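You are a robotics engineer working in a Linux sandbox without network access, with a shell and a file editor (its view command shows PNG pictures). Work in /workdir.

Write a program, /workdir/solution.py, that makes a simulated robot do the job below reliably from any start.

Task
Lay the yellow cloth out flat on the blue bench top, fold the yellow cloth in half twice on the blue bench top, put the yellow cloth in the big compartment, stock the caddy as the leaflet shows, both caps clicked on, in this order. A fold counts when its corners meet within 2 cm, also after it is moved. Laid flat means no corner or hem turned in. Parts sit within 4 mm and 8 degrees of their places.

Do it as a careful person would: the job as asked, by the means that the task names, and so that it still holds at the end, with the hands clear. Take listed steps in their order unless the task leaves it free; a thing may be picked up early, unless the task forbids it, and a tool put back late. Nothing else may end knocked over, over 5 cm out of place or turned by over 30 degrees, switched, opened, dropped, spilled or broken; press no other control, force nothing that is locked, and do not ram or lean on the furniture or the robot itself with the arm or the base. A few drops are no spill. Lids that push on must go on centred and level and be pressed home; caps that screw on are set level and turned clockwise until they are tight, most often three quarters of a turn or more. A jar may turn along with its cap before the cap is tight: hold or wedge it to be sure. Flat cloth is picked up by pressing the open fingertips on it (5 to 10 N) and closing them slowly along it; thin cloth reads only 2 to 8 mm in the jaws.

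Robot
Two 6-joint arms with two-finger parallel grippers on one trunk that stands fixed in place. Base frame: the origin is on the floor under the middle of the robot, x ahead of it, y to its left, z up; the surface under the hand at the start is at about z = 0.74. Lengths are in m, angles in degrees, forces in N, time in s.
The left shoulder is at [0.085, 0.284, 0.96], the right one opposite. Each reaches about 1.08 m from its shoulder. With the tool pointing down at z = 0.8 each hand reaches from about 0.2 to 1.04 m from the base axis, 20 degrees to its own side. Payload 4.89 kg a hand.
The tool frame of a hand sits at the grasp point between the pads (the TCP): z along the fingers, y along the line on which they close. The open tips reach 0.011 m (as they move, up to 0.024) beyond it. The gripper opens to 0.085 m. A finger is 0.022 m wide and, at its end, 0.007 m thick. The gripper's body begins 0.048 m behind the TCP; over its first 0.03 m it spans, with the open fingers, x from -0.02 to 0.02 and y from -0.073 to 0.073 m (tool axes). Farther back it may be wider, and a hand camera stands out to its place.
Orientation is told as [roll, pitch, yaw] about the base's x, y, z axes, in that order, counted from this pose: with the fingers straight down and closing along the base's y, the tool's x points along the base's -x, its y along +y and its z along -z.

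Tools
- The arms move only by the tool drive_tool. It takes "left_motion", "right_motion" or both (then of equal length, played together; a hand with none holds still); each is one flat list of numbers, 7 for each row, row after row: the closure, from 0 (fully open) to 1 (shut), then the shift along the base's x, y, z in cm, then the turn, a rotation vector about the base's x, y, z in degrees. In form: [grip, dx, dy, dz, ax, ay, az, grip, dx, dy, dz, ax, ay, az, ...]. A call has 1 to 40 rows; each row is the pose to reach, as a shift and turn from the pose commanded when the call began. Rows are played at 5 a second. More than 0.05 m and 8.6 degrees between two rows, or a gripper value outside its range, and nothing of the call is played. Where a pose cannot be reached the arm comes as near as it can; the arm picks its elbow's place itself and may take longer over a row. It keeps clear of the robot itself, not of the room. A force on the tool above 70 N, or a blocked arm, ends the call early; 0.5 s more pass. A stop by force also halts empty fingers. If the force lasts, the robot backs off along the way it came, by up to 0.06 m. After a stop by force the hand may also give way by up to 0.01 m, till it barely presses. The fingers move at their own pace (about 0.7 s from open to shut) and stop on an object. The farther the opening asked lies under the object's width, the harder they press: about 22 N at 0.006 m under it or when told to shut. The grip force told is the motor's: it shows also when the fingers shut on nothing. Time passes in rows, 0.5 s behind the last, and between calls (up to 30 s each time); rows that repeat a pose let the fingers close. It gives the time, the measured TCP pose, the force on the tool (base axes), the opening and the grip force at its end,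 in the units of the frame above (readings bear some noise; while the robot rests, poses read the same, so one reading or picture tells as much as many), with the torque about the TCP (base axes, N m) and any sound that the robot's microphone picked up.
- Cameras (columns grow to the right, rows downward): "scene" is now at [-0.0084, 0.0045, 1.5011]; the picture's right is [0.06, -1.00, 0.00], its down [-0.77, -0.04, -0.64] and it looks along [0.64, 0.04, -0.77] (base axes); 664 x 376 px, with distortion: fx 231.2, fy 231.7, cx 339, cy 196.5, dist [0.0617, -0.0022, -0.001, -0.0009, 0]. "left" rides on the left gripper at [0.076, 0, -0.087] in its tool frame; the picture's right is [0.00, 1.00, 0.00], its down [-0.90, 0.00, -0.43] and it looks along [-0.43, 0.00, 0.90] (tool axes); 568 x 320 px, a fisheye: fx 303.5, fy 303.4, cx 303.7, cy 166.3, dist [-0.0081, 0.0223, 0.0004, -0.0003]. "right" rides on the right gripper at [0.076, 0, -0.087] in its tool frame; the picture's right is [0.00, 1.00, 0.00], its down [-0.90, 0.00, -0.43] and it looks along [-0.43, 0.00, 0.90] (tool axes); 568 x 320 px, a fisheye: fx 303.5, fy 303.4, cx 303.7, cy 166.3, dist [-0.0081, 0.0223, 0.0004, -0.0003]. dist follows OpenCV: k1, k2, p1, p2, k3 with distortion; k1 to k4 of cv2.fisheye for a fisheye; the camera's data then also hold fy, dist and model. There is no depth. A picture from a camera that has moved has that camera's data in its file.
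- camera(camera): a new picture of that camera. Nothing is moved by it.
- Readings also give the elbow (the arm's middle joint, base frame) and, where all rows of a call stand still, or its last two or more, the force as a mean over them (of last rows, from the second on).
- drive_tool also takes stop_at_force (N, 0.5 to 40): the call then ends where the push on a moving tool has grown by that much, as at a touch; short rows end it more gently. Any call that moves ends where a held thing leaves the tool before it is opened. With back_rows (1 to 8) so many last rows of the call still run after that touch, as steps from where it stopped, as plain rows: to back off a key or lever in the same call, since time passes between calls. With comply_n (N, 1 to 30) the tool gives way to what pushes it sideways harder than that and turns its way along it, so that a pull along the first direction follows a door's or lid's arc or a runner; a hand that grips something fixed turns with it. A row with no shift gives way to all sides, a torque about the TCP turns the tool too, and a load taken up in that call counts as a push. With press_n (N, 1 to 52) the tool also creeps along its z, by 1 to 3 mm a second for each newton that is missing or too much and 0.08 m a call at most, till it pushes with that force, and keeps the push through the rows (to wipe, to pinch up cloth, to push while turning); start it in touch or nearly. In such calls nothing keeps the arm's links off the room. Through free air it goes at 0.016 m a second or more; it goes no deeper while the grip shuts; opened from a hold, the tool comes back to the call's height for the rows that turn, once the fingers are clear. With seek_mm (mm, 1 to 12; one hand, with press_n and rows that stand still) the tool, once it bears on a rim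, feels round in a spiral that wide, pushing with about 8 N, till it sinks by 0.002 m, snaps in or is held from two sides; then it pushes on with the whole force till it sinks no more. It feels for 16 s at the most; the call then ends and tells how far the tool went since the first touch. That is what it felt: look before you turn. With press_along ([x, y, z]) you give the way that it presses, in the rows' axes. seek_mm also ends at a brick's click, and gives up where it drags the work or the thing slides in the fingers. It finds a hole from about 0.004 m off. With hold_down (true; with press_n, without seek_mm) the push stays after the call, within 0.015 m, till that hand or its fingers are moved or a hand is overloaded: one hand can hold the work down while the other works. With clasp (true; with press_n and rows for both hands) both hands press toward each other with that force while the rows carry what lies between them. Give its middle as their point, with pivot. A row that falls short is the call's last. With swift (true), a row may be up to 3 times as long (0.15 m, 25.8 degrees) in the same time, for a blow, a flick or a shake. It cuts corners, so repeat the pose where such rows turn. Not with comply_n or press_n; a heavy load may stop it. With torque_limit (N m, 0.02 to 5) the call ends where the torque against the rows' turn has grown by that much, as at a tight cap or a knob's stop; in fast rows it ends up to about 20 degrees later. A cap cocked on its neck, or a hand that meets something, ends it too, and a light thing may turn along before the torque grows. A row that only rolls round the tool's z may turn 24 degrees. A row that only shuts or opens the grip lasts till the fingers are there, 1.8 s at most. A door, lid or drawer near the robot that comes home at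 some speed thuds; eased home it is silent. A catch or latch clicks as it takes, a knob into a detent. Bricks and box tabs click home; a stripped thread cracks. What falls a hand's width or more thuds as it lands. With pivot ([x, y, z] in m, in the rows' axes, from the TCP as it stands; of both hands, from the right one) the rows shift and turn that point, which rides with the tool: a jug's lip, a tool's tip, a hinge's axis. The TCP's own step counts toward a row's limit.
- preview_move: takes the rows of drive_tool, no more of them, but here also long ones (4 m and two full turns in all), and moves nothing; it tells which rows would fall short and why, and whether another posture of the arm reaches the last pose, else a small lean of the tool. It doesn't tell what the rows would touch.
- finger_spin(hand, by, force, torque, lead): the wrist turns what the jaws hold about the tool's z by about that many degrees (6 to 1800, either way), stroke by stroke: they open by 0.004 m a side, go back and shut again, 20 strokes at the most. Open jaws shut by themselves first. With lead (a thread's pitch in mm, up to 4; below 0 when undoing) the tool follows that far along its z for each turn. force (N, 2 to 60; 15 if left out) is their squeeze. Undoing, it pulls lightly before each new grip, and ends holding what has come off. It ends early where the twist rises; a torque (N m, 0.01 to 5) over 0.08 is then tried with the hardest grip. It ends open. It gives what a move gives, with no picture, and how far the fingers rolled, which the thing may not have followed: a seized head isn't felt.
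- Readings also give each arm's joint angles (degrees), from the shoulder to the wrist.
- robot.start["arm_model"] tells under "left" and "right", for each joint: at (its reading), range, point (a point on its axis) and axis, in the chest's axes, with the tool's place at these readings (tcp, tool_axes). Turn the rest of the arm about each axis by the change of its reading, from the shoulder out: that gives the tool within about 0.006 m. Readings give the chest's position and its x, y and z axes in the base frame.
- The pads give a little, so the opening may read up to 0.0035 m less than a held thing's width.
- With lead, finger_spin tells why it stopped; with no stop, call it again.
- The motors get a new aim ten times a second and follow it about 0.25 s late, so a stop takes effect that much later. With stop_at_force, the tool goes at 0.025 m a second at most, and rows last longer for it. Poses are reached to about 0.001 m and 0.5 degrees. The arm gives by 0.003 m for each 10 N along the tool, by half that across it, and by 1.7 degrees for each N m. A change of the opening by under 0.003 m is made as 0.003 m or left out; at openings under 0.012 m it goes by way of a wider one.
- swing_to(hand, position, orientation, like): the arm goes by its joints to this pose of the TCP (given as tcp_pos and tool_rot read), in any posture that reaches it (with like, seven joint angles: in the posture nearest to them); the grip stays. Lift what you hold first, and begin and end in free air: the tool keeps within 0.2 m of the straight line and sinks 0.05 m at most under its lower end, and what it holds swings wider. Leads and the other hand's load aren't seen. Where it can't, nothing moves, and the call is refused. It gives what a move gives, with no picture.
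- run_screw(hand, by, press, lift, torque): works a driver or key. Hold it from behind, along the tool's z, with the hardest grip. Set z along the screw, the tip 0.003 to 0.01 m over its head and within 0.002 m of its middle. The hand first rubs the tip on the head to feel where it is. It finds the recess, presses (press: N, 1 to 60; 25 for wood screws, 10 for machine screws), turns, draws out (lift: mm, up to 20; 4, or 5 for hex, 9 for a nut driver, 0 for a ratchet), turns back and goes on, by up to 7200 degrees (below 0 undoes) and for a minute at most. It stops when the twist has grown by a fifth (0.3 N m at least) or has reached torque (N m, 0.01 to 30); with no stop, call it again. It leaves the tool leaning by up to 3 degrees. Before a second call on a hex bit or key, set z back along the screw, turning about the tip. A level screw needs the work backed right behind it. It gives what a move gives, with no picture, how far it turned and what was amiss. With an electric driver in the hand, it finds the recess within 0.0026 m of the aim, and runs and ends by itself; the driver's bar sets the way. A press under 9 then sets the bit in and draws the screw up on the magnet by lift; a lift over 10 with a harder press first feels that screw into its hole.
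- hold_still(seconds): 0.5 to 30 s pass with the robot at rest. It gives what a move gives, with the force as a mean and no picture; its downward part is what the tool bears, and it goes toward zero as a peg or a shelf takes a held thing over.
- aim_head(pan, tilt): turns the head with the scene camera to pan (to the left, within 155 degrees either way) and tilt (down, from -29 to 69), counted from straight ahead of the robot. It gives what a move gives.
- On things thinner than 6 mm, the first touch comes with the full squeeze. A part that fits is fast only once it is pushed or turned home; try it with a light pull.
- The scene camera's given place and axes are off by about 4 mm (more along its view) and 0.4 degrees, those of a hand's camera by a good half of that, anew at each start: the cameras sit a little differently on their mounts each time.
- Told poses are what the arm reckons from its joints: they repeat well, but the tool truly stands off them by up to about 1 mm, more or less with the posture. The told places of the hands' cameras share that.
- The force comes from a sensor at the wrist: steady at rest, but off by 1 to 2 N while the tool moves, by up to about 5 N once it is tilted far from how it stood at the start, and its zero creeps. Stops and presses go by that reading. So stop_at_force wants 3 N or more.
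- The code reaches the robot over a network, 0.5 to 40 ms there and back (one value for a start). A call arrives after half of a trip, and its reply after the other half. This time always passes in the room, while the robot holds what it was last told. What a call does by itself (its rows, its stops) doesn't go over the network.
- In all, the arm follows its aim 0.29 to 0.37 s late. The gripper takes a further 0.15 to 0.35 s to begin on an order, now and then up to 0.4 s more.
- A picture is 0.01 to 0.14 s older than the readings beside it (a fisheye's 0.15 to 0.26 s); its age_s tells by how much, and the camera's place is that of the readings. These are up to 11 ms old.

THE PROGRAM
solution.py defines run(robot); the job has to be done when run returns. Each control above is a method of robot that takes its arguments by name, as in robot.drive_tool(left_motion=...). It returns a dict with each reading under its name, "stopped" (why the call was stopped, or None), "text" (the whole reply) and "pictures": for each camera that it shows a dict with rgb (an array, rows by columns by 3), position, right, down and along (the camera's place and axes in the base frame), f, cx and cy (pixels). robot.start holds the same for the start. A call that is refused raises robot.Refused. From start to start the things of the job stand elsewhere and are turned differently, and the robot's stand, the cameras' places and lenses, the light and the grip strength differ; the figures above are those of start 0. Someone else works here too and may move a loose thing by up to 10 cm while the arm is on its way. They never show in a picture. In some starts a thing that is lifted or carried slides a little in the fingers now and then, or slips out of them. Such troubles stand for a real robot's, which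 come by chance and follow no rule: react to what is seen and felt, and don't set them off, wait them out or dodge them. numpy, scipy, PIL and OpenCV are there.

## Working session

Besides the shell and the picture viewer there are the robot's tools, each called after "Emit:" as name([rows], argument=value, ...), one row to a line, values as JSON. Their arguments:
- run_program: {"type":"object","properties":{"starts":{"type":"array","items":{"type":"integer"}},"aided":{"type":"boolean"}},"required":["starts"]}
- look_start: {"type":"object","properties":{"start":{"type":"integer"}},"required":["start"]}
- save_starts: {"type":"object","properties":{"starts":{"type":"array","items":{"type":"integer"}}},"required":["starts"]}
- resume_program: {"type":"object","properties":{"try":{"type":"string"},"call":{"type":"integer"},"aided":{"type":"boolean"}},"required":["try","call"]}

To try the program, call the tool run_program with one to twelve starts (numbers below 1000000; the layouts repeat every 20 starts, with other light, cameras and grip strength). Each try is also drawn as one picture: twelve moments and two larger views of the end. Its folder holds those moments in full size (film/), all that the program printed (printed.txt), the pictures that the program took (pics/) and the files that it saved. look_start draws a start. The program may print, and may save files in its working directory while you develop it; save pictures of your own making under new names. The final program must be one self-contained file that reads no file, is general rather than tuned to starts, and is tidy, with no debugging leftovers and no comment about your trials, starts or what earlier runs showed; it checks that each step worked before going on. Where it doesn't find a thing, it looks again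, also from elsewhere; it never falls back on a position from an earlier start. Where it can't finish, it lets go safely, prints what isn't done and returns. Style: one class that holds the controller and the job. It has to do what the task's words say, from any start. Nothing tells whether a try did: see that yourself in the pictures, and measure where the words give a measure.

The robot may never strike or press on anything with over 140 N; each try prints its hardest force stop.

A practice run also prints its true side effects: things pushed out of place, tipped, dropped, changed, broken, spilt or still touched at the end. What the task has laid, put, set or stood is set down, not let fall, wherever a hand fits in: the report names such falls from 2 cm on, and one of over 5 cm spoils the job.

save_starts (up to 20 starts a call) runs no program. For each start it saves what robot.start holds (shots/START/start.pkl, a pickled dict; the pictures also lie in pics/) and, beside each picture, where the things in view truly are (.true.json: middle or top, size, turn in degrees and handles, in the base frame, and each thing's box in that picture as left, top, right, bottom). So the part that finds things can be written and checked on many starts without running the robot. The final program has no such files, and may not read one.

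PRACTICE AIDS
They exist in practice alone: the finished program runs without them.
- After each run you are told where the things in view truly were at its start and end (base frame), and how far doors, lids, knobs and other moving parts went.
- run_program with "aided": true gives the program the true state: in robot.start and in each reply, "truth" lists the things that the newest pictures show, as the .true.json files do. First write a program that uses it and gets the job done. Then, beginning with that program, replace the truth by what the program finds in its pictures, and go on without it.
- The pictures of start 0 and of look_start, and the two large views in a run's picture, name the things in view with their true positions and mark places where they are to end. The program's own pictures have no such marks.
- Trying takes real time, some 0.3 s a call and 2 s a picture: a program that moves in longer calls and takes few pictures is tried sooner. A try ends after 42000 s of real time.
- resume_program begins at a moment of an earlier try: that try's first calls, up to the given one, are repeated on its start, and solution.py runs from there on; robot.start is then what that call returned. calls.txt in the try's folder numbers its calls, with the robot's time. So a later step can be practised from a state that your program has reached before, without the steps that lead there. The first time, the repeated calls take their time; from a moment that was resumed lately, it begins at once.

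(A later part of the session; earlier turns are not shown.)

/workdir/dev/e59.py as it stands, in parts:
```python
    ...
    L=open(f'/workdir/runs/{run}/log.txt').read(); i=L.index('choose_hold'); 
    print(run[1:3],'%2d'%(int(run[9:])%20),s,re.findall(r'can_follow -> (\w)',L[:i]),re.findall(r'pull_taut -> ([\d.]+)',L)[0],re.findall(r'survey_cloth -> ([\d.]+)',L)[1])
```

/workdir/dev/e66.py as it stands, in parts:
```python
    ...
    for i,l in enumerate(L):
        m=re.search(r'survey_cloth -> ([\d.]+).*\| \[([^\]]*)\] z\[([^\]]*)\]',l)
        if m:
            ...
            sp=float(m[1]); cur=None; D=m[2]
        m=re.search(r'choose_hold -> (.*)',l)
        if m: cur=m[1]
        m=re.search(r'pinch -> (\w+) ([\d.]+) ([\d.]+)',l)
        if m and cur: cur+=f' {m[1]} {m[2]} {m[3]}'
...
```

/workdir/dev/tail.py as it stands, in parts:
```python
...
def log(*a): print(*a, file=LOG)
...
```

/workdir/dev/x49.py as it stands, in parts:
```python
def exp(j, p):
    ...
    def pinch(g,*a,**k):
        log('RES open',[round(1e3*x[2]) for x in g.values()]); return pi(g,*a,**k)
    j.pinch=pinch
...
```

```bash
cd /workdir; for r in runs/090_*; do echo "== $r"; grep -E "survey_cloth ->|choose_hold|RES|> pinch|shake_out|STOP.*force|pull_taut" $r/log.txt | sed -e 's/  > //' -e 's/survey_cloth -> /\nS /' -e 's/choose_hold -> //' -e 's/pull_taut -> /t/' -e 's/pinch -> //' -e 's/RES open//' | grep -v "^#.*pull_taut" | awk '/^S /{sub(/\|.*z/,"z"); sub(/ open.*/,"")} {printf "%s ", $0} /^$/{print ""}' | cut -c1-260; echo; done
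```

```text
== runs/090_start1005
 
S 0.24 [125 161 116 267] wavy 22.0 blunt 25.3 z[1 1 1 3] #37 t69.1 feel_edge<choose_zone R[0.4188 -0.1597 0.7556][-0 0 -0] F[-1.2 0.1 -0.3] T[-0.02 -0.07 0.02] g0.0/22 STOP stopped in row 13 (right hand): the force on the tool changed by as much as was asked; 
S 0.25 [197 125 237 83] wavy 26.8 blunt 12.1 z[1 16 12 18] c2+46(-59) c3+16(17) far  [45, 45] True 3.2 3.6 t0.231  
S 0.26 z[1 1 12 21] c2+31(-80) c3+86(13) near  [60, 45] True 2.8 2.0 t0.299  
S 0.54 z[1 1 9 16] c1+38(-149) c3+63(-28) far  [26, 26] True 2.0 2.0 t0.146  
S 0.73 z[1 1 1 1] c2+31(-104) c3+31(76) whole near  [40, 40] True 2.4 2.4 t0.236  
S 0.99 [297 292 286 297] wavy 3.3 blunt 7.0 z[1 1 2 1] c1+27(-89) c0+34(-89) whole far  [40, 40] True 2.4 2.4 t0.241  
S 1.00 [298 298 289 293] wavy 4.8 blunt 14.1 z[1 1 1 1] c3+31(-3) c0+31(-3) whole near  [40, 40] True 2.4 2.4 t0.240  
S 1.00 [298 298 289 295] wavy 2.1 blunt 8.7 z[1 1 5 1] RES flat [290 419 295 285 406 296] z[1 1 5 1] open 1.00  [45, 45] True 2.4 2.8  
S 0.50 [303 151 295 142] wavy 6.2 blunt 10.3 z[7 6 -14 -13] RES halved True [455 -342 7][454 -334 6][405 -48 -14][406 -53 -13] shade 1.6 1.3  
S 0.51 [303 151 295 143] wavy 6.1 blunt 11.1 z[7 6 -14 -13] c3+55(-81) c1+40(-81) whole near  [26, 26] True 2.0 2.0 t0.239  
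S 0.97 [295 301 292 278] wavy 19.0 blunt 29.9 z[1 1 5 2] c2+32(-83) c1+6(-83) whole far  [40, 40] True 2.4 2.8 t0.234  
S 1.00 [291 297 295 294] wavy 2.8 blunt 15.7 z[1 1 4 1] c3+32(-86) c0+34(-86) whole near  [40, 40] True 2.4 2.4 t0.233     c=j.lay_flat(); log('RES flat' if c else 'RES notflat',spread(p)) 

== runs/090_start1007
 
S 0.18 [104 148 80 242] wavy 27.0 blunt 23.1 z[1 1 1 27] #37 t68.4 feel_edge<choose_zone R[0.3687 -0.1598 0.7560][-0 0 0] F[-0.6 0.3 -0.2] T[-0.04 0.00 0.01] g0.0/35 STOP stopped in row 20 (right hand): the force on the tool changed by as much as was asked; th
S 0.36 z[1 4 2 4] c2+26(-80) c3+30(-1) far  [60, 26] False 40.3 40.0  
S 0.35 z[2 7 1 6] c2+37(-77) c3+28(-3) far  [60, 26] False 39.7 40.0  
S 0.35 z[3 5 1 5] c2+35(-98) c3+29(-3) far  [60, 26] True 2.9 0.8  
S 0.36 z[1 1 1 13] #115 t233.2 park<shake_out L[0.4205 0.6000 1.0498][0 -0 -0] F[-0.6 -0.4 0.0] T[0.07 -0.09 -0.01] g84.8/0   [26] True 84.8 1.6 #121 t247.5 shake_out<lay_flat R[0.5204 -0.4083 1.2238][0 -0 46] F[-0.3 -0.2 -0.4] T[0.01 -0.03 -0.01] g1.6/43  #12
S 0.40 z[22 12 12 1] c1+57(-69) c0+32(12) far  [26, 60] False 40.0 40.0  
S 0.39 z[9 16 13 2] c3+37(-83) c0+34(13) far  [26, 60] True 2.4 3.5 t0.203  
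S 0.64 z[8 1 8 25] c3+91(-1) c0+32(-64) near  [45, 60] True 2.9 3.2 t0.264  
S 0.68 z[4 10 11 1] c2+30(-114) c1+21(-33) far  [45, 45] True 2.4 1.3 t0.256  
S 0.28 z[18 1 6 5] c2+36(-163) c0+48(-85) near  [60, 45] True 3.2 7.2 t0.212  
S 0.37 z[5 1 12 1] #221 t473.1 park<shake_out L[0.4192 0.5999 1.0503][0 -0 -0] F[-0.5 -0.2 -0.5] T[0.03 -0.07 0.00] g85.1/0   [26] True 85.1 1.3 #227 t486.6 shake_out<lay_flat R[0.5187 -0.3726 1.2240][0 0 -0] F[0.4 0.7 -0.2] T[-0.10 0.10 0.02] g1.3/43  #228 t4
S 0.39 z[1 20 12 1] c2+89(-114) c0+30(-41) far  [26, 60] True 1.3 3.5 t0.296     c=j.lay_flat(); log('RES flat' if c else 'RES notflat',spread(p)) 

== runs/090_start1008
 
S 0.26 [199 92 144 257] wavy 24.4 blunt 28.8 z[1 1 7 1] #37 t68.9 feel_edge<choose_zone R[0.3694 -0.1597 0.7559][0 0 0] F[-1.2 -0.2 0.0] T[0.05 -0.07 0.00] g0.0/20 STOP stopped in row 9 (right hand): the force on the tool changed by as much as was asked; the  
S 0.43 z[12 3 19 4] c3+13(-175) c0+29(-8) far  [26, 60] True 2.0 3.2 t0.223  
S 0.83 [305 282 243 246] wavy 18.9 blunt 11.9 z[1 1 5 1] c2+34(-89) c1+26(-89) whole near  [40, 40] True 2.4 2.4 t0.245  
S 0.96 [283 297 295 274] wavy 2.7 blunt 4.4 z[1 2 10 1] c3+32(-87) c0+29(-87) whole far  [40, 40] True 2.4 2.4 t0.238  
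S 0.98 [291 293 296 283] wavy 8.9 blunt 3.6 z[4 2 10 1] c2+35(-91) c1+36(-91) whole near  [40, 40] True 2.7 2.4 t0.227  
S 0.97 [290 297 299 277] wavy 8.0 blunt 26.2 z[5 1 2 3] c1+35(-2) c0+31(-2) whole near  [40, 40] True 2.4 2.4 t0.235  
S 0.99 [296 298 290 292] wavy 5.8 blunt 14.1 z[1 1 8 1] c1+39(0) c2+31(0) whole far  [40, 40] True 2.4 2.4 t0.231  
S 0.98 [294 300 295 276] wavy 5.2 blunt 6.9 z[2 1 6 1] c0+31(-85) c3+33(-85) whole near  [40, 40] True 2.4 2.4 t0.234  
S 0.98 [284 295 289 295] wavy 8.6 blunt 2.6 z[1 1 8 1] c1+31(-91) c2+32(-91) whole far  [40, 40] True 2.4 2.4 t0.234  
S 1.00 [294 296 293 293] wavy 3.3 blunt 3.6 z[2 1 7 1] RES flat [298 418 293 293 415 294] z[2 1 7 1] open 0.99  [45, 45] True 2.4 2.4  
S 0.51 [300 148 295 149] wavy 2.6 blunt 7.3 z[-4 -5 1 3] RES halved True [353 -202 -4][354 -203 -5][403 -495 1][404 -492 3] shade 0.9 0.9  
S 0.51 [300 148 295 149] wavy 2.6 blunt 7.4 z[-4 -5 1 3] c1+58(-80) c3+49(-80) whole near  [26, 26] True 2.0 2.0 t0.232  
S 0.91 z[0 1 10 1] c1+31(6) c0+33(6) whole near  [40, 40] True 2.4 2.4 t0.230  
S 0.95 [295 297 262 295] wavy 6.1 blunt 4.8 z[2 1 13 3] c2+30(2) c1+36(2) whole near  [40, 40] True 2.4 2.4 t0.233     c=j.lay_flat(); log('RES flat' if c else 'RES notflat',spread(p)) 

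== runs/090_start1010
 
S 0.26 [150 142 121 290] wavy 24.3 blunt 27.0 z[1 1 1 1] #37 t68.8 feel_edge<choose_zone R[0.2691 -0.1606 0.7561][0 0 0] F[-0.7 0.1 0.2] T[-0.01 -0.01 0.01] g0.0/17 STOP stopped in row 12 (right hand): the force on the tool changed by as much as was asked; the
S 0.39 z[1 3 1 11] c2+35(-66) c3+32(-17) far  [60, 26] False 39.7 39.9  
S 0.40 z[4 3 9 13] c3+33(-15) c0+29(-57) far  [26, 60] #80 t169.6 pinch<pinch L[0.4813 -0.2349 0.7679][0 12 -15] F[0.6 0.2 1.3] T[0.05 0.13 0.02] g0.0/10 R[0.3719 -0.3574 0.7659][-0 0 -57] F[-0.1 -0.5 6.3] T[-0.04 0.08 0.03] g6.1/2 STOP stopped in row 7 (right
S 0.82 [243 229 301 303] wavy 11.6 blunt 10.6 z[1 1 8 15] c2+28(-91) c1+30(-91) whole near  [40, 40] True 2.3 2.3 t0.247  
S 0.97 [291 292 287 290] wavy 4.2 blunt 4.0 z[11 1 8 15] c3+20(-91) c0+33(-91) whole far  [40, 40] True 2.7 8.8 t0.230  
S 0.99 [296 292 290 290] wavy 2.8 blunt 4.8 z[6 1 11 15] c2+32(-85) c1+33(-85) whole near  [40, 40] True 2.3 2.3 t0.237  
S 0.97 [284 295 298 280] wavy 3.3 blunt 5.0 z[7 1 9 15] c3+25(-87) c0+34(-87) whole far  [40, 40] True 2.7 2.3 t0.239  
S 1.00 [290 296 294 293] wavy 6.3 blunt 3.1 z[1 1 9 14] RES flat [293 416 287 294 407 289] z[1 1 9 14] open 0.98  [45, 45] True 2.3 2.7  
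S 0.51 [299 146 300 150] wavy 4.3 blunt 9.8 z[1 3 3 -13] RES halved True [305 -399 1][305 -395 3][252 -106 3][263 -109 -13] shade 1.8 3.1  
S 0.51 [300 146 300 150] wavy 5.3 blunt 10.1 z[1 3 3 -13] c3+48(-79) c1+51(-79) whole near  [26, 26] True 0.8 2.3 t0.367  
S 0.57 [174 222 202 344] wavy 30.2 blunt 39.3 z[6 7 1 1] c3+44(-94) c1+72(-52) near  [45, 45] True 2.7 4.0 t0.234  
S 0.60 z[1 1 1 1] c3+41(-68) c0+29(-11) far  [45, 45] True 3.6 2.3 t0.266  
S 0.81 z[16 1 9 1] c1+34(-17) c0+38(-17) whole near  [40, 40] True 2.3 3.2 t0.229     c=j.lay_flat(); log('RES flat' if c else 'RES notflat',spread(p)) 

== runs/090_start1011
 
S 0.28 [169 129 131 291] wavy 25.6 blunt 22.5 z[1 1 1 1] #37 t67.0 feel_edge<choose_zone R[0.3193 -0.1604 0.7562][0 0 -0] F[-0.5 -0.2 -0.5] T[0.04 -0.03 0.00] g0.0/19 STOP stopped in row 13 (right hand): the force on the tool changed by as much as was asked; t
S 0.34 z[1 1 1 1] c2+37(-151) c3+28(22) far  [26, 60] True 2.4 3.1 t0.224  
S 0.71 z[1 11 1 6] c2+32(-98) c1+31(-39) near  [60, 45] True 4.1 2.9 t0.190  
S 0.74 [251 277 245 239] wavy 7.6 blunt 4.9 z[1 3 4 1] c3+44(-93) c0+33(-93) whole far  [40, 40] True 3.1 2.4 t0.220  
S 0.77 [255 244 268 261] wavy 5.6 blunt 5.3 z[3 4 1 8] c2+17(-80) c1+37(-80) whole near  [40, 40] True 10.3 2.4 t0.200  
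S 0.82 [264 268 266 263] wavy 3.0 blunt 6.3 z[1 2 1 1] c3+40(-93) c0+32(-93) whole far  [40, 40] True 2.9 2.4 t0.205  
S 0.85 [304 254 261 270] wavy 6.3 blunt 11.2 z[1 3 9 1] c3+40(-4) c2+27(-4) whole near  [40, 40] True 3.1 2.4 t0.211  
S 0.83 [274 280 259 257] wavy 8.4 blunt 5.0 z[1 4 1 1] c1+30(7) c2+28(7) whole far  [40, 40] True 1.9 2.4 t0.221  
S 1.00 [288 295 299 297] wavy 4.3 blunt 7.4 z[4 5 5 3] c0+33(-89) c3+30(-89) whole near  [40, 40] True 2.4 2.9 t0.232  
S 0.99 [290 298 290 293] wavy 3.2 blunt 7.2 z[8 3 6 1] RES flat [289 414 285 296 407 292] z[8 3 6 1] open 0.98  [45, 45] True 2.9 2.4  
S 0.52 [299 149 297 150] wavy 2.4 blunt 6.6 z[6 -7 3 4] RES halved True [303 -166 6][304 -163 -7][352 -456 3][355 -447 4] shade 1.2 1.6  
S 0.52 [298 149 297 151] wavy 2.9 blunt 6.4 z[6 -7 3 4] c0+58(-80) c3+44(-80) whole near  [26, 26] True 1.7 1.7 t0.245  
S 0.83 [298 228 298 256] wavy 5.5 blunt 7.1 z[1 1 8 12] c1+30(-85) c2+32(-85) whole far  [40, 40] True 2.4 2.4 t0.240  
S 0.98 [279 296 293 295] wavy 12.6 blunt 7.5 z[2 1 1 1] c0+33(-93) c3+30(-93) whole near  [40, 40] True 2.4 2.4 t0.236     c=j.lay_flat(); log('RES flat' if c else 'RES notflat',spread(p)) 

== runs/090_start1013
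 
S 0.21 z[1 1 18 37] #37 t68.7 feel_edge<choose_zone R[0.3695 -0.1598 0.7560][0 0 -0] F[-0.7 0.2 0.2] T[-0.01 -0.01 0.02] g0.0/32 STOP stopped in row 15 (right hand): the force on the tool changed by as much as was asked; the stopped in row 15 (right hand): the
S 0.40 z[12 1 1 1] c1+29(-109) c2+37(-41) far  [26, 26] True 1.9 1.9 t0.147  
S 0.66 [205 280 213 265] wavy 15.5 blunt 14.7 z[2 4 2 7] c2+33(-2) c3+34(-2) whole far  [40, 40] True 2.4 2.4 t0.234  
S 1.00 [292 295 297 296] wavy 2.6 blunt 5.9 z[1 5 5 2] RES flat [291 414 293 294 411 289] z[1 5 5 2] open 1.00  [45, 45] True 2.4 2.4  
S 0.51 [299 150 296 149] wavy 3.8 blunt 7.1 z[4 -4 -12 3] RES halved True [404 -391 4][350 -104 -4][354 -97 -12][402 -385 3] shade 1.6 1.3  
S 0.51 [299 149 296 149] wavy 3.7 blunt 7.0 z[4 -4 -12 3] c2+59(-79) c3+47(-79) whole near  [26, 26] True 1.6 1.6 t0.233  
S 0.82 [297 244 294 236] wavy 6.6 blunt 5.2 z[3 2 7 1] c2+32(-77) c3+31(-77) whole far  [40, 40] True 1.9 2.4 t0.236  
S 0.99 [296 299 294 284] wavy 3.5 blunt 4.8 z[3 7 1 1] c1+31(-89) c0+34(-89) whole near  [40, 40] True 1.6 1.9 t0.236  
S 0.95 [264 298 296 289] wavy 3.1 blunt 5.5 z[1 6 6 1] c2+30(-97) c3+31(83) whole far  [40, 40] True 1.9 2.4 t0.240  
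S 0.99 [294 299 294 285] wavy 4.4 blunt 5.5 z[4 8 1 1] c1+33(-90) c0+35(-90) whole near  [40, 40] True 1.6 2.4 t0.234  
S 1.00 [295 292 297 293] wavy 2.2 blunt 3.2 z[1 7 5 1] RES flat [295 418 293 295 413 292] z[1 7 5 1] open 0.98  [45, 45] True 2.7 2.4  
S 0.51 [302 146 297 149] wavy 3.4 blunt 3.4 z[9 11 1 9] RES halved True [406 -395 9][351 -105 11][351 -100 1][405 -389 9] shade 1.4 1.6 

== runs/090_start1025
 
S 0.23 [124 149 119 265] wavy 21.5 blunt 23.7 z[1 1 1 3] #37 t68.5 feel_edge<choose_zone R[0.4184 -0.1603 0.7557][-0 0 -0] F[0.0 -0.1 0.5] T[0.02 0.05 0.00] g0.0/17 STOP stopped in row 15 (right hand): the force on the tool changed by as much as was asked; the
S 0.23 z[1 20 9 17] c0+16(-168) c1+30(26) far  [45, 45] True 4.0 4.0 t0.141  
S 0.20 z[1 11 3 1] c2+33(-37) c3+30(10) near  [45, 45] True 4.3 3.2 t0.148  
S 0.28 z[1 10 12 16] #97 t221.7 park<shake_out L[0.4196 0.6002 1.0495][0 -0 0] F[0.1 -0.3 0.5] T[0.04 0.02 0.01] g85.3/0   [45] True 85.3 10.1 #103 t239.0 shake_out<lay_flat R[0.5249 -0.2346 1.2236][1 0 86] F[0.1 -0.6 0.0] T[0.07 0.02 -0.02] g10.1/20  #104 t24
S 0.38 z[8 1 16 10] c0+67(-93) c3+37(63) near  [26, 45] True 2.9 4.0 t0.213  
S 0.58 z[14 6 2 20] c1+21(35) c0+36(-33) far  [45, 45] True 2.9 3.2 t0.137  
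S 0.58 [195 271 166 285] wavy 4.1 blunt 5.2 z[8 8 6 3] c1+4(2) c2+42(2) whole near  [40, 40] True 3.2 2.2 t0.228  
S 0.82 [292 245 284 250] wavy 3.6 blunt 6.6 z[1 9 7 16] c3+34(-177) c2+20(3) whole far  [40, 40] True 2.5 10.8 t0.184  
S 0.84 [249 295 245 293] wavy 2.7 blunt 7.6 z[1 12 3 10] c1+23(2) c2+36(2) whole near  [40, 40] True 3.2 2.5 t0.233  
S 0.78 [293 245 242 260] wavy 18.6 blunt 6.7 z[1 5 3 1] c0+28(-2) c1+7(-2) whole near  [40, 40] True 8.6 10.8 t0.211  
S 0.90 [294 275 292 255] wavy 13.6 blunt 9.0 z[1 7 1 12] c3+34(-90) c2+40(90) whole far  [40, 40] True 2.5 2.5 t0.215     c=j.lay_flat(); log('RES flat' if c else 'RES notflat',spread(p)) 

== runs/090_start1026
 
S 0.22 z[1 1 25 1] #37 t67.1 feel_edge<choose_zone R[0.3191 -0.1602 0.7559][-0 0 0] F[-0.4 0.4 -0.1] T[-0.08 0.03 0.00] g0.0/21 STOP stopped in row 13 (right hand): the force on the tool changed by as much as was asked; the stopped in row 13 (right hand): the 
S 0.68 z[1 5 1 4] c1+30(-137) c0+29(-58) far  [45, 45] True 2.7 3.2 t0.227  
S 0.91 [269 264 291 301] wavy 4.2 blunt 8.8 z[22 4 1 1] c2+31(-91) c3+30(-91) whole near  [40, 40] True 2.4 2.4 t0.245  
S 0.99 [297 291 286 297] wavy 1.8 blunt 7.4 z[5 1 1 1] c1+37(-89) c0+35(-89) whole far  [40, 40] True 2.4 2.4 t0.233  
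S 0.99 [299 295 289 288] wavy 5.0 blunt 8.1 z[6 1 1 2] c3+31(3) c0+32(3) whole near  [40, 40] True 2.4 2.4 t0.238  
S 1.01 [296 296 294 294] wavy 1.4 blunt 6.6 z[3 18 3 1] c2+27(-89) c1+30(-89) whole far  [40, 40] True 2.0 1.5 t0.237  
S 1.00 [296 295 294 293] wavy 2.8 blunt 5.2 z[4 11 3 1] RES flat [293 414 293 292 414 295] z[4 11 3 1] open 0.99  [45, 45] True 2.4 2.0  
S 0.50 [303 150 294 143] wavy 6.0 blunt 12.1 z[6 1 -14 -12] RES halved False [354 -396 6][348 -388 1][308 -101 -14][307 -106 -12] shade 1.2 2.8  
S 0.50 [303 150 294 143] wavy 6.0 blunt 12.6 z[6 1 -14 -12] c3+56(-83) c1+42(-83) whole near  [26, 26] True 2.0 7.1 t0.240  
S 0.92 [297 289 295 249] wavy 5.6 blunt 5.4 z[1 10 2 5] c2+33(-85) c1+30(-85) whole far  [40, 40] True 2.4 2.0 t0.235  
S 1.00 [293 295 296 293] wavy 3.4 blunt 4.2 z[1 13 7 1] RES flat [293 417 292 292 411 294] z[1 13 7 1] open 1.00  [45, 45] True 2.7 2.4  
S 0.50 [302 153 298 141] wavy 7.3 blunt 16.9 z[1 1 -19 -16] RES halved True [356 -397 1][355 -389 1][314 -99 -19][309 -109 -16] shade 1.3 1.6 

== runs/090_start1027
 
S 0.18 [102 150 80 240] wavy 26.7 blunt 22.7 z[1 1 1 27] #37 t66.8 feel_edge<choose_zone R[0.3698 -0.1598 0.7559][-0 -0 -0] F[-0.6 0.4 -0.1] T[-0.02 -0.03 0.01] g0.0/17 STOP stopped in row 12 (right hand): the force on the tool changed by as much as was asked;
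S 0.59 z[1 1 1 12] c2+34(15) c1+34(15) whole near  [40, 40] True 2.3 2.3 t0.237  
S 0.97 [295 293 289 282] wavy 8.9 blunt 4.3 z[9 1 1 10] c3+32(-88) c0+29(-88) whole far  [40, 40] True 2.0 2.0 t0.237  
S 1.00 [296 295 296 290] wavy 1.6 blunt 5.2 z[7 1 1 7] RES flat [292 415 295 290 414 295] z[7 1 1 7] open 0.98  [45, 45] True 2.9 2.3  
S 0.50 [302 152 293 140] wavy 8.7 blunt 12.9 z[1 3 -17 -22] RES halved True [406 -495 1][404 -491 3][360 -202 -17][362 -204 -22] shade 2.2 1.5  
S 0.50 [302 152 294 140] wavy 8.6 blunt 13.1 z[1 3 -17 -22] c3+52(-82) c1+44(-82) whole near  [26, 26] True 1.2 2.9 t0.255  
S 0.45 z[2 1 9 6] c1+58(-56) c3+36(-22) far  [26, 26] True 2.0 2.3 t0.237  
S 0.65 z[3 1 1 6] c0+33(-28) c3+30(-105) near  [45, 45] True 3.2 2.9 t0.230  
S 0.81 [260 242 287 272] wavy 10.1 blunt 14.4 z[17 1 1 1] c1+29(-89) c2+33(-89) whole far  [40, 40] True 11.2 2.3 t0.239  
S 0.95 [280 298 279 292] wavy 3.3 blunt 4.9 z[11 1 1 10] c0+33(-93) c3+31(-93) whole near  [40, 40] True 2.0 2.3 t0.232  
S 0.96 [278 295 279 297] wavy 1.5 blunt 2.7 z[5 1 1 9] c1+31(-92) c2+31(-92) whole far  [40, 40] True 3.6 10.8 t0.235  
S 0.94 [280 298 271 295] wavy 2.0 blunt 5.7 z[3 1 1 9] c0+34(-94) c3+30(-94) whole near  [40, 40] True 2.0 2.3 t0.237  
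S 0.95 [277 296 276 296] wavy 1.5 blunt 3.2 z[5 1 1 13] c1+27(-92) c2+29(-92) whole far  [40, 40] True 3.6 3.2 t0.234  
S 0.92 [276 299 261 294] wavy 6.8 blunt 5.1 z[4 1 1 12] c1+9(-2) c0+32(-2) whole near  [40, 40] True 2.3 2.9 t0.197     c=j.lay_flat(); log('RES flat' if c else 'RES notflat',spread(p)) 

== runs/090_start1028
 
S 0.26 z[1 1 7 1] #37 t69.2 feel_edge<choose_zone R[0.3693 -0.1599 0.7560][0 0 -0] F[-0.6 -0.3 0.2] T[0.07 0.01 0.01] g0.0/20 STOP stopped in row 15 (right hand): the force on the tool changed by as much as was asked; the stopped in row 15 (right hand): the fo
S 0.69 [221 303 199 266] wavy 6.7 blunt 13.0 z[1 2 1 9] c1+31(-89) c0+33(-89) whole far  [40, 40] True 2.5 2.5 t0.238  
S 1.00 [296 297 295 290] wavy 1.2 blunt 3.1 z[1 2 1 1] RES flat [297 421 296 296 414 291] z[1 2 1 1] open 1.00  [45, 45] True 2.5 2.9  
S 0.51 [299 149 295 149] wavy 2.7 blunt 8.2 z[5 -11 -8 7] RES halved True [403 -492 5][356 -199 -11][354 -197 -8][401 -487 7] shade 1.3 1.5  
S 0.51 [299 149 295 149] wavy 2.5 blunt 7.7 z[5 -11 -8 7] c1+56(-80) c3+48(-80) whole near  [26, 26] True 2.5 2.5 t0.233  
S 0.89 z[1 2 1 1] c1+31(-91) c0+35(-91) whole far  [40, 40] True 2.5 2.5 t0.236  
S 1.01 [293 296 297 294] wavy 2.1 blunt 4.8 z[1 1 1 1] RES flat [297 417 294 295 416 293] z[1 1 1 1] open 1.00  [45, 45] True 2.5 2.5  
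S 0.51 [301 148 296 149] wavy 2.9 blunt 10.2 z[4 -8 -6 5] RES halved True [406 -494 4][354 -200 -8][355 -200 -6][403 -489 5] shade 1.1 1.7 

== runs/090_start1029
 
S 0.27 [146 147 127 274] wavy 23.6 blunt 23.0 z[1 1 2 1] #37 t69.4 feel_edge<choose_zone R[0.3690 -0.1600 0.7562][-0 0 0] F[-1.5 0.9 0.0] T[-0.12 -0.14 0.03] g0.0/17 STOP stopped in row 17 (right hand): the force on the tool changed by as much as was asked; th
S 0.92 [304 273 258 302] wavy 11.7 blunt 11.4 z[5 1 1 1] c1+29(-97) c0+30(-97) whole near  [40, 40] True 2.3 2.3 t0.243  
S 0.97 [297 287 292 282] wavy 11.0 blunt 3.3 z[1 1 3 1] c2+35(-89) c3+34(-89) whole far  [40, 40] True 2.3 2.3 t0.237  
S 1.00 [291 298 292 293] wavy 3.0 blunt 6.2 z[1 2 7 2] RES flat [290 413 293 290 413 295] z[1 2 7 2] open 0.98  [45, 45] True 2.6 2.6  
S 0.50 [302 152 292 142] wavy 6.8 blunt 11.5 z[6 -12 -17 4] RES halved True [406 -498 6][355 -211 -12][358 -204 -17][402 -496 4] shade 1.0 1.6  
S 0.50 [302 152 292 142] wavy 7.1 blunt 11.6 z[6 -12 -17 4] c1+56(-81) c0+43(-81) whole near  [26, 26] True 2.0 2.0 t0.233  
S 0.87 [298 260 294 246] wavy 12.5 blunt 6.7 z[2 1 6 1] c2+34(-84) c3+33(-84) whole far  [40, 40] True 2.3 2.3 t0.232  
S 1.01 [294 299 294 294] wavy 2.5 blunt 5.2 z[1 1 6 1] RES flat [293 419 295 294 414 296] z[1 1 6 1] open 0.99  [45, 45] True 2.3 2.3  
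S 0.51 [301 152 297 144] wavy 8.4 blunt 16.0 z[3 -14 -18 3] RES halved True [403 -499 3][358 -209 -14][357 -204 -18][401 -497 3] shade 1.2 1.7 

== runs/090_start1030
 
S 0.25 [144 149 120 286] wavy 23.9 blunt 25.8 z[1 1 1 1] #37 t67.9 feel_edge<choose_zone R[0.2689 -0.1605 0.7558][0 0 0] F[-0.2 -0.1 0.1] T[0.04 0.05 0.02] g0.0/30 STOP stopped in row 14 (right hand): the force on the tool changed by as much as was asked; the 
S 0.77 [283 261 228 262] wavy 19.7 blunt 12.2 z[1 1 1 3] c1+34(-88) c0+39(-88) whole near  [40, 40] True 2.5 2.5 t0.234  
S 0.99 [294 287 292 297] wavy 2.0 blunt 15.2 z[1 1 2 1] c2+38(-92) c3+34(-92) whole far  [40, 40] True 2.5 2.5 t0.228  
S 0.97 [294 297 293 274] wavy 5.2 blunt 6.6 z[1 10 1 1] c1+30(-87) c0+33(-87) whole near  [40, 40] True 2.5 2.5 t0.236  
S 1.00 [292 295 294 294] wavy 1.8 blunt 11.5 z[2 1 6 1] c2+32(-92) c3+32(-92) whole far  [40, 40] True 1.9 2.5 t0.235  
S 0.96 [294 294 293 273] wavy 4.6 blunt 5.3 z[1 10 1 1] c1+31(-86) c0+32(-86) whole near  [40, 40] True 2.5 2.5 t0.235  
S 1.00 [295 295 293 296] wavy 1.1 blunt 12.1 z[1 1 6 1] c2+32(-91) c3+32(-91) whole far  [40, 40] True 2.5 2.5 t0.233  
S 0.97 [295 294 293 273] wavy 4.7 blunt 5.4 z[1 9 1 1] c1+31(-87) c0+32(-87) whole near  [40, 40] True 2.5 2.5 t0.236  
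S 1.00 [297 294 295 290] wavy 1.8 blunt 14.1 z[1 1 5 1] c2+33(-90) c3+32(-90) whole far  [40, 40] True 1.9 2.5 t0.233  
S 0.98 [295 296 290 285] wavy 3.9 blunt 6.7 z[1 13 11 1] RES flat [286 410 293 289 404 281] z[1 13 11 1] open 0.98  [45, 45] True 2.5 2.5  
S 0.51 [299 147 295 151] wavy 3.2 blunt 11.7 z[3 6 -14 2] RES halved True [306 -392 3][253 -109 6][257 -102 -14][303 -390 2] shade 1.2 1.5  
S 0.51 [299 147 295 151] wavy 3.4 blunt 11.8 z[3 6 -14 2] c2+56(-79) c0+49(-79) whole near  [26, 26] True 1.5 1.9 t0.230  
S 0.86 [256 292 247 298] wavy 4.1 blunt 5.9 z[2 1 9 1] c2+35(-90) c3+29(-90) whole far  [40, 40] True 2.5 2.5 t0.236  
S 0.98 [295 296 292 285] wavy 3.8 blunt 6.4 z[1 10 5 1] c1+32(-89) c0+33(-89) whole near  [40, 40] True 2.5 2.5 t0.237  
S 1.00 [293 294 292 296] wavy 1.9 blunt 15.2 z[1 1 13 1] c3+30(-0) c0+33(-0) whole far  [40, 40] True 2.5 1.9 t0.240  
S 1.00 [296 292 295 293] wavy 2.3 blunt 8.8 z[2 13 11 1] RES flat [288 417 294 289 407 294] z[2 13 11 1] open 1.00  [45, 45] True 2.5 2.5 
```

```bash
cd /workdir && grep -n -B6 -A3 "row 7 (right" runs/090_start1010/log.txt | cut -c1-420; cd dev; python cl.py 090_start1030 090_start1027 090_start1008 > /dev/null
```

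```text
92-  > survey_cloth -> 0.40 | [212 378 214 283 12 276] z[4 3 9 13] open 0.42
93-  > choose_hold -> c3+33(-15) c0+29(-57) far
94-RES open [26, 60]
95-#77 t164.6 pinch<pinch L[0.4893 -0.2251 0.8131][0 12 -15] F[1.0 -0.3 -0.3] T[0.06 0.12 0.00] g26.5/0 R[0.3629 -0.3671 0.8136][0 0 -57] F[0.5 0.1 0.1] T[0.00 0.07 0.02] g60.5/0 
96-#78 t165.7 pinch<pinch L[0.4894 -0.2252 0.7782][0 12 -15] F[0.9 -0.6 -0.6] T[0.09 0.11 -0.01] g26.5/0 R[0.3620 -0.3667 0.7790][0 0 -57] F[0.8 0.1 -0.2] T[0.01 0.10 0.04] g60.5/0 
97-#79 t167.0 pinch<pinch L[0.4893 -0.2252 0.7676][0 12 -15] F[0.7 -0.5 1.5] T[0.10 0.07 0.00] g26.5/0 R[0.3627 -0.3668 0.7677][0 0 -57] F[0.6 0.1 -0.5] T[-0.03 0.06 0.04] g60.5/0 
98:#80 t169.6 pinch<pinch L[0.4813 -0.2349 0.7679][0 12 -15] F[0.6 0.2 1.3] T[0.05 0.13 0.02] g0.0/10 R[0.3719 -0.3574 0.7659][-0 0 -57] F[-0.1 -0.5 6.3] T[-0.04 0.08 0.03] g6.1/2 STOP stopped in row 7 (right hand): the force on the tool passed its limit at 83 N (the reading stops so far: 1, the hardest at 83 N stopped in row 7 (right hand): the force on the tool passed its limit at 83 N (the readings are from after 
99-#81 t170.9 pinch<pinch L[0.4825 -0.2350 0.7921][0 12 -15] F[0.9 -0.5 -0.1] T[0.11 0.11 -0.01] g0.0/17 R[0.3712 -0.3573 0.7888][0 0 -57] F[1.0 0.3 -0.5] T[-0.05 0.14 0.03] g3.6/6  stops so far: 1, the hardest at 83 N
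100-#82 t172.5 pinch<pinch L[0.4901 -0.2260 0.7883][0 12 -15] F[1.0 -0.3 0.5] T[0.06 0.09 0.01] g26.0/0  stops so far: 1, the hardest at 83 N
101-#83 t173.4 pinch<pinch L[0.4900 -0.2258 0.7780][0 12 -15] F[1.1 -0.2 -0.3] T[0.04 0.14 0.00] g26.0/0  stops so far: 1, the hardest at 83 N
```

View /workdir/tmp/cl.png

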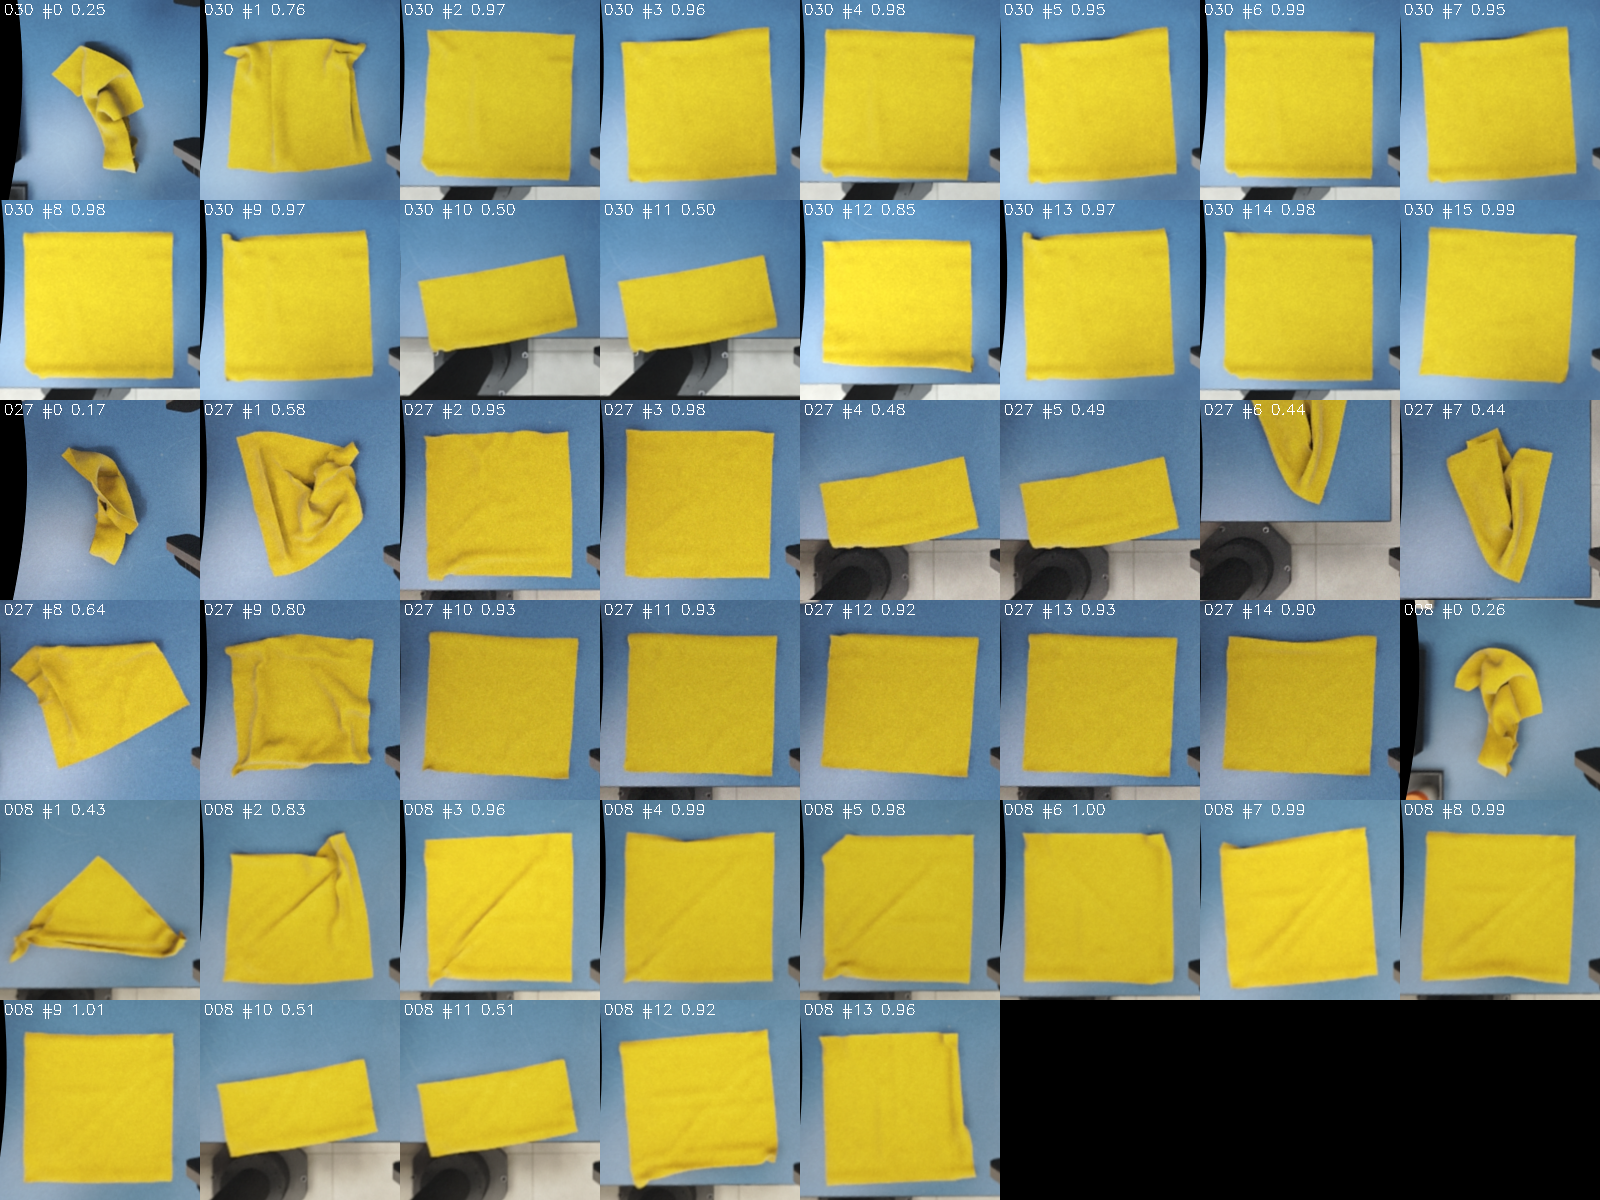

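```bash
cd /workdir/dev && grep -ho "passed its limit at [0-9]* N" ../runs/*/log.txt | sort | uniq -c; cat > e67.py <<'EOF'
import glob,re,os,numpy as np,collections
T=collections.defaultdict(list)
for run in sorted(os.path.basename(d) for k in ('048','051','062','064','065','090') for d in glob.glob(f'/workdir/runs/{k}_*')):
    L=open(f'/workdir/runs/{run}/log.txt').read().split('\n'); seq=[]; s=''
    for l in L:
        m=re.search(r'survey_cloth -> ([\d.]+) (?:\[([^\]]*)\] wavy ([\d.]+) blunt ([\d.]+))?',l)
        if m:
            sp=float(m[1])
            if sp>.9 and m[2]:
                sd=np.array(m[2].split(),float); s+=f' {sp:.2f}/{sd.min():.0f}/{float(m[4]):.0f}'
            else: s+=f' ({sp:.2f})'
        m=re.search(r'choose_hold -> \S+\((-?\d+)\) \S+\((-?\d+)\) (whole )?(far|near)',l)
        if m:
            y=abs(int(m[1]))%180; cross=not 45<y<135
            s+=' '+(('X' if cross else '')+m[4][0].upper() if m[3] else 'p')
        if 'RES flat' in l: s+=' FLAT'; 
        if 'RES flat' in l or 'RES notflat' in l:
            seq.append(s); s=''
    seq.append(s)
    for s in seq:
        k=re.search(r' [01]\.\d\d/',s)
        if k and len(re.findall(r' X?[FN] ',s[k.start():]))>=3: print(run[1:3],run[9:].rjust(4),s[k.start():])
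EOF
python e67.py
```

```text
      2 passed its limit at 141 N
      2 passed its limit at 153 N
      2 passed its limit at 70 N
      2 passed its limit at 73 N
      4 passed its limit at 83 N
      2 passed its limit at 88 N
      4 passed its limit at 89 N
      2 passed its limit at 98 N
48  103  0.96/278/8 N 0.96/280/6 F 0.99/291/17 0.99/291/15 XN 0.98/287/10 1.00/292/6 FLAT
48   94  0.93/271/5 F 0.96/273/5 XN 0.98/280/5 XN 0.95/278/6 F 0.98/277/7 N 0.95/279/5 F 0.98/277/6 N 0.95/276/7 F
51  105  0.96/274/6 XF 0.94/271/5 N 0.99/285/5 N 0.96/271/26 F 0.98/276/4 N 1.01/295/2 FLAT
51  106  0.97/287/8 0.98/288/9 F 0.95/280/10 N 0.98/288/12 0.98/282/10 F 0.97/276/12 N 0.98/288/11 FLAT
51  107  0.92/263/9 F 0.92/270/8 XN 0.96/262/10 XN 1.00/293/5 FLAT
51  108  0.91/262/4 N 0.91/266/2 XN 0.97/279/9 F 1.01/292/4 FLAT
51  108  0.95/278/15 F 0.99/291/10 1.00/292/10 N 0.99/283/12 0.99/283/12 F 1.01/294/11 1.00/293/10 FLAT
51  109  0.99/287/4 F 0.96/277/6 N 0.97/278/5 F 0.96/273/5 N 1.01/293/4 FLAT
51  110  0.95/268/14 XF 0.98/278/11 N 0.93/267/5 XF 1.00/291/7 FLAT
51  117  0.99/289/11 1.00/292/10 F 0.99/285/14 1.00/283/16 N 1.01/290/13 1.00/288/13 F 0.98/285/20 0.99/281/21 N 1.00/291/17 1.00/288/17 F 0.98/286/18 0.99/283/19 N 1.00/291/18 1.00/288/18 F 0.99/284/19 0.99/283/19 N 1.00/290/17 1.00/287/18 F 0.99/282/20 0.99/281/19 N 1.01/290/16 1.00/286/16 F
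62  133  0.97/283/5 F 1.00/290/15 N 0.99/288/8 F 0.99/286/7 N 1.00/288/5 FLAT
62  134  1.00/290/25 XN 0.96/284/28 XF 0.99/286/7 N 1.00/289/5 FLAT
62  136  0.96/273/5 N 0.96/272/5 N 0.96/274/6 N 0.96/274/4 XF 0.95/277/6 F 0.94/277/6 N 1.00/291/5 FLAT
64  160  0.98/282/6 F 1.00/293/16 XF 0.98/286/8 N 1.00/292/3 FLAT
64  161  0.94/275/3 F 0.97/281/8 F 0.97/277/8 N 0.96/274/4 N 0.96/271/4 F 0.96/265/8 F 0.96/272/7 N 0.95/267/5 N 0.96/275/5 F 0.96/262/11 XN 1.00/292/5 FLAT
64  163  0.92/267/8 N 0.96/277/6 F 0.99/292/11 N 0.99/289/10 F 1.00/290/9 N 0.99/290/10 F 0.99/287/8 N 0.99/290/12 XF 0.99/289/15 XF 0.98/289/15 XF 0.97/289/20 FLAT
64  171  0.99/291/16 F 0.96/274/9 N 1.00/287/12 F 0.98/276/9 XN 1.01/294/16 XF 1.00/293/10 FLAT
65  181  0.91/266/8 N 0.98/288/7 F 0.99/291/7 N 0.99/289/7 FLAT
65  189  0.99/288/8 F 0.96/280/4 N 1.01/293/11 F 1.01/292/5 FLAT
65  195  0.98/289/13 F 1.00/291/15 N 0.98/282/4 F 0.97/276/6 N 0.99/283/2 F 0.98/273/5 N 1.00/287/5 FLAT
90 1008  0.96/274/4 F 0.98/283/4 N 0.97/277/26 XN 0.99/290/14 XF 0.98/276/7 N 0.98/284/3 F 1.00/293/4 FLAT
90 1010  0.97/287/4 F 0.99/290/5 N 0.97/280/5 F 1.00/290/3 FLAT
90 1013  0.99/284/5 N 0.95/264/6 F 0.99/285/6 N 1.00/292/3 FLAT
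90 1026  0.91/264/9 N 0.99/286/7 F 0.99/288/8 XN 1.01/294/7 F 1.00/293/5 FLAT
90 1027  0.95/279/5 N 0.96/278/3 F 0.94/271/6 N 0.95/276/3 F 0.92/261/5 XN FLAT
90 1030  0.99/287/15 F 0.97/274/7 N 1.00/292/12 F 0.96/273/5 N 1.00/293/12 F 0.97/273/5 N 1.00/290/14 F 0.98/285/7 FLAT
```

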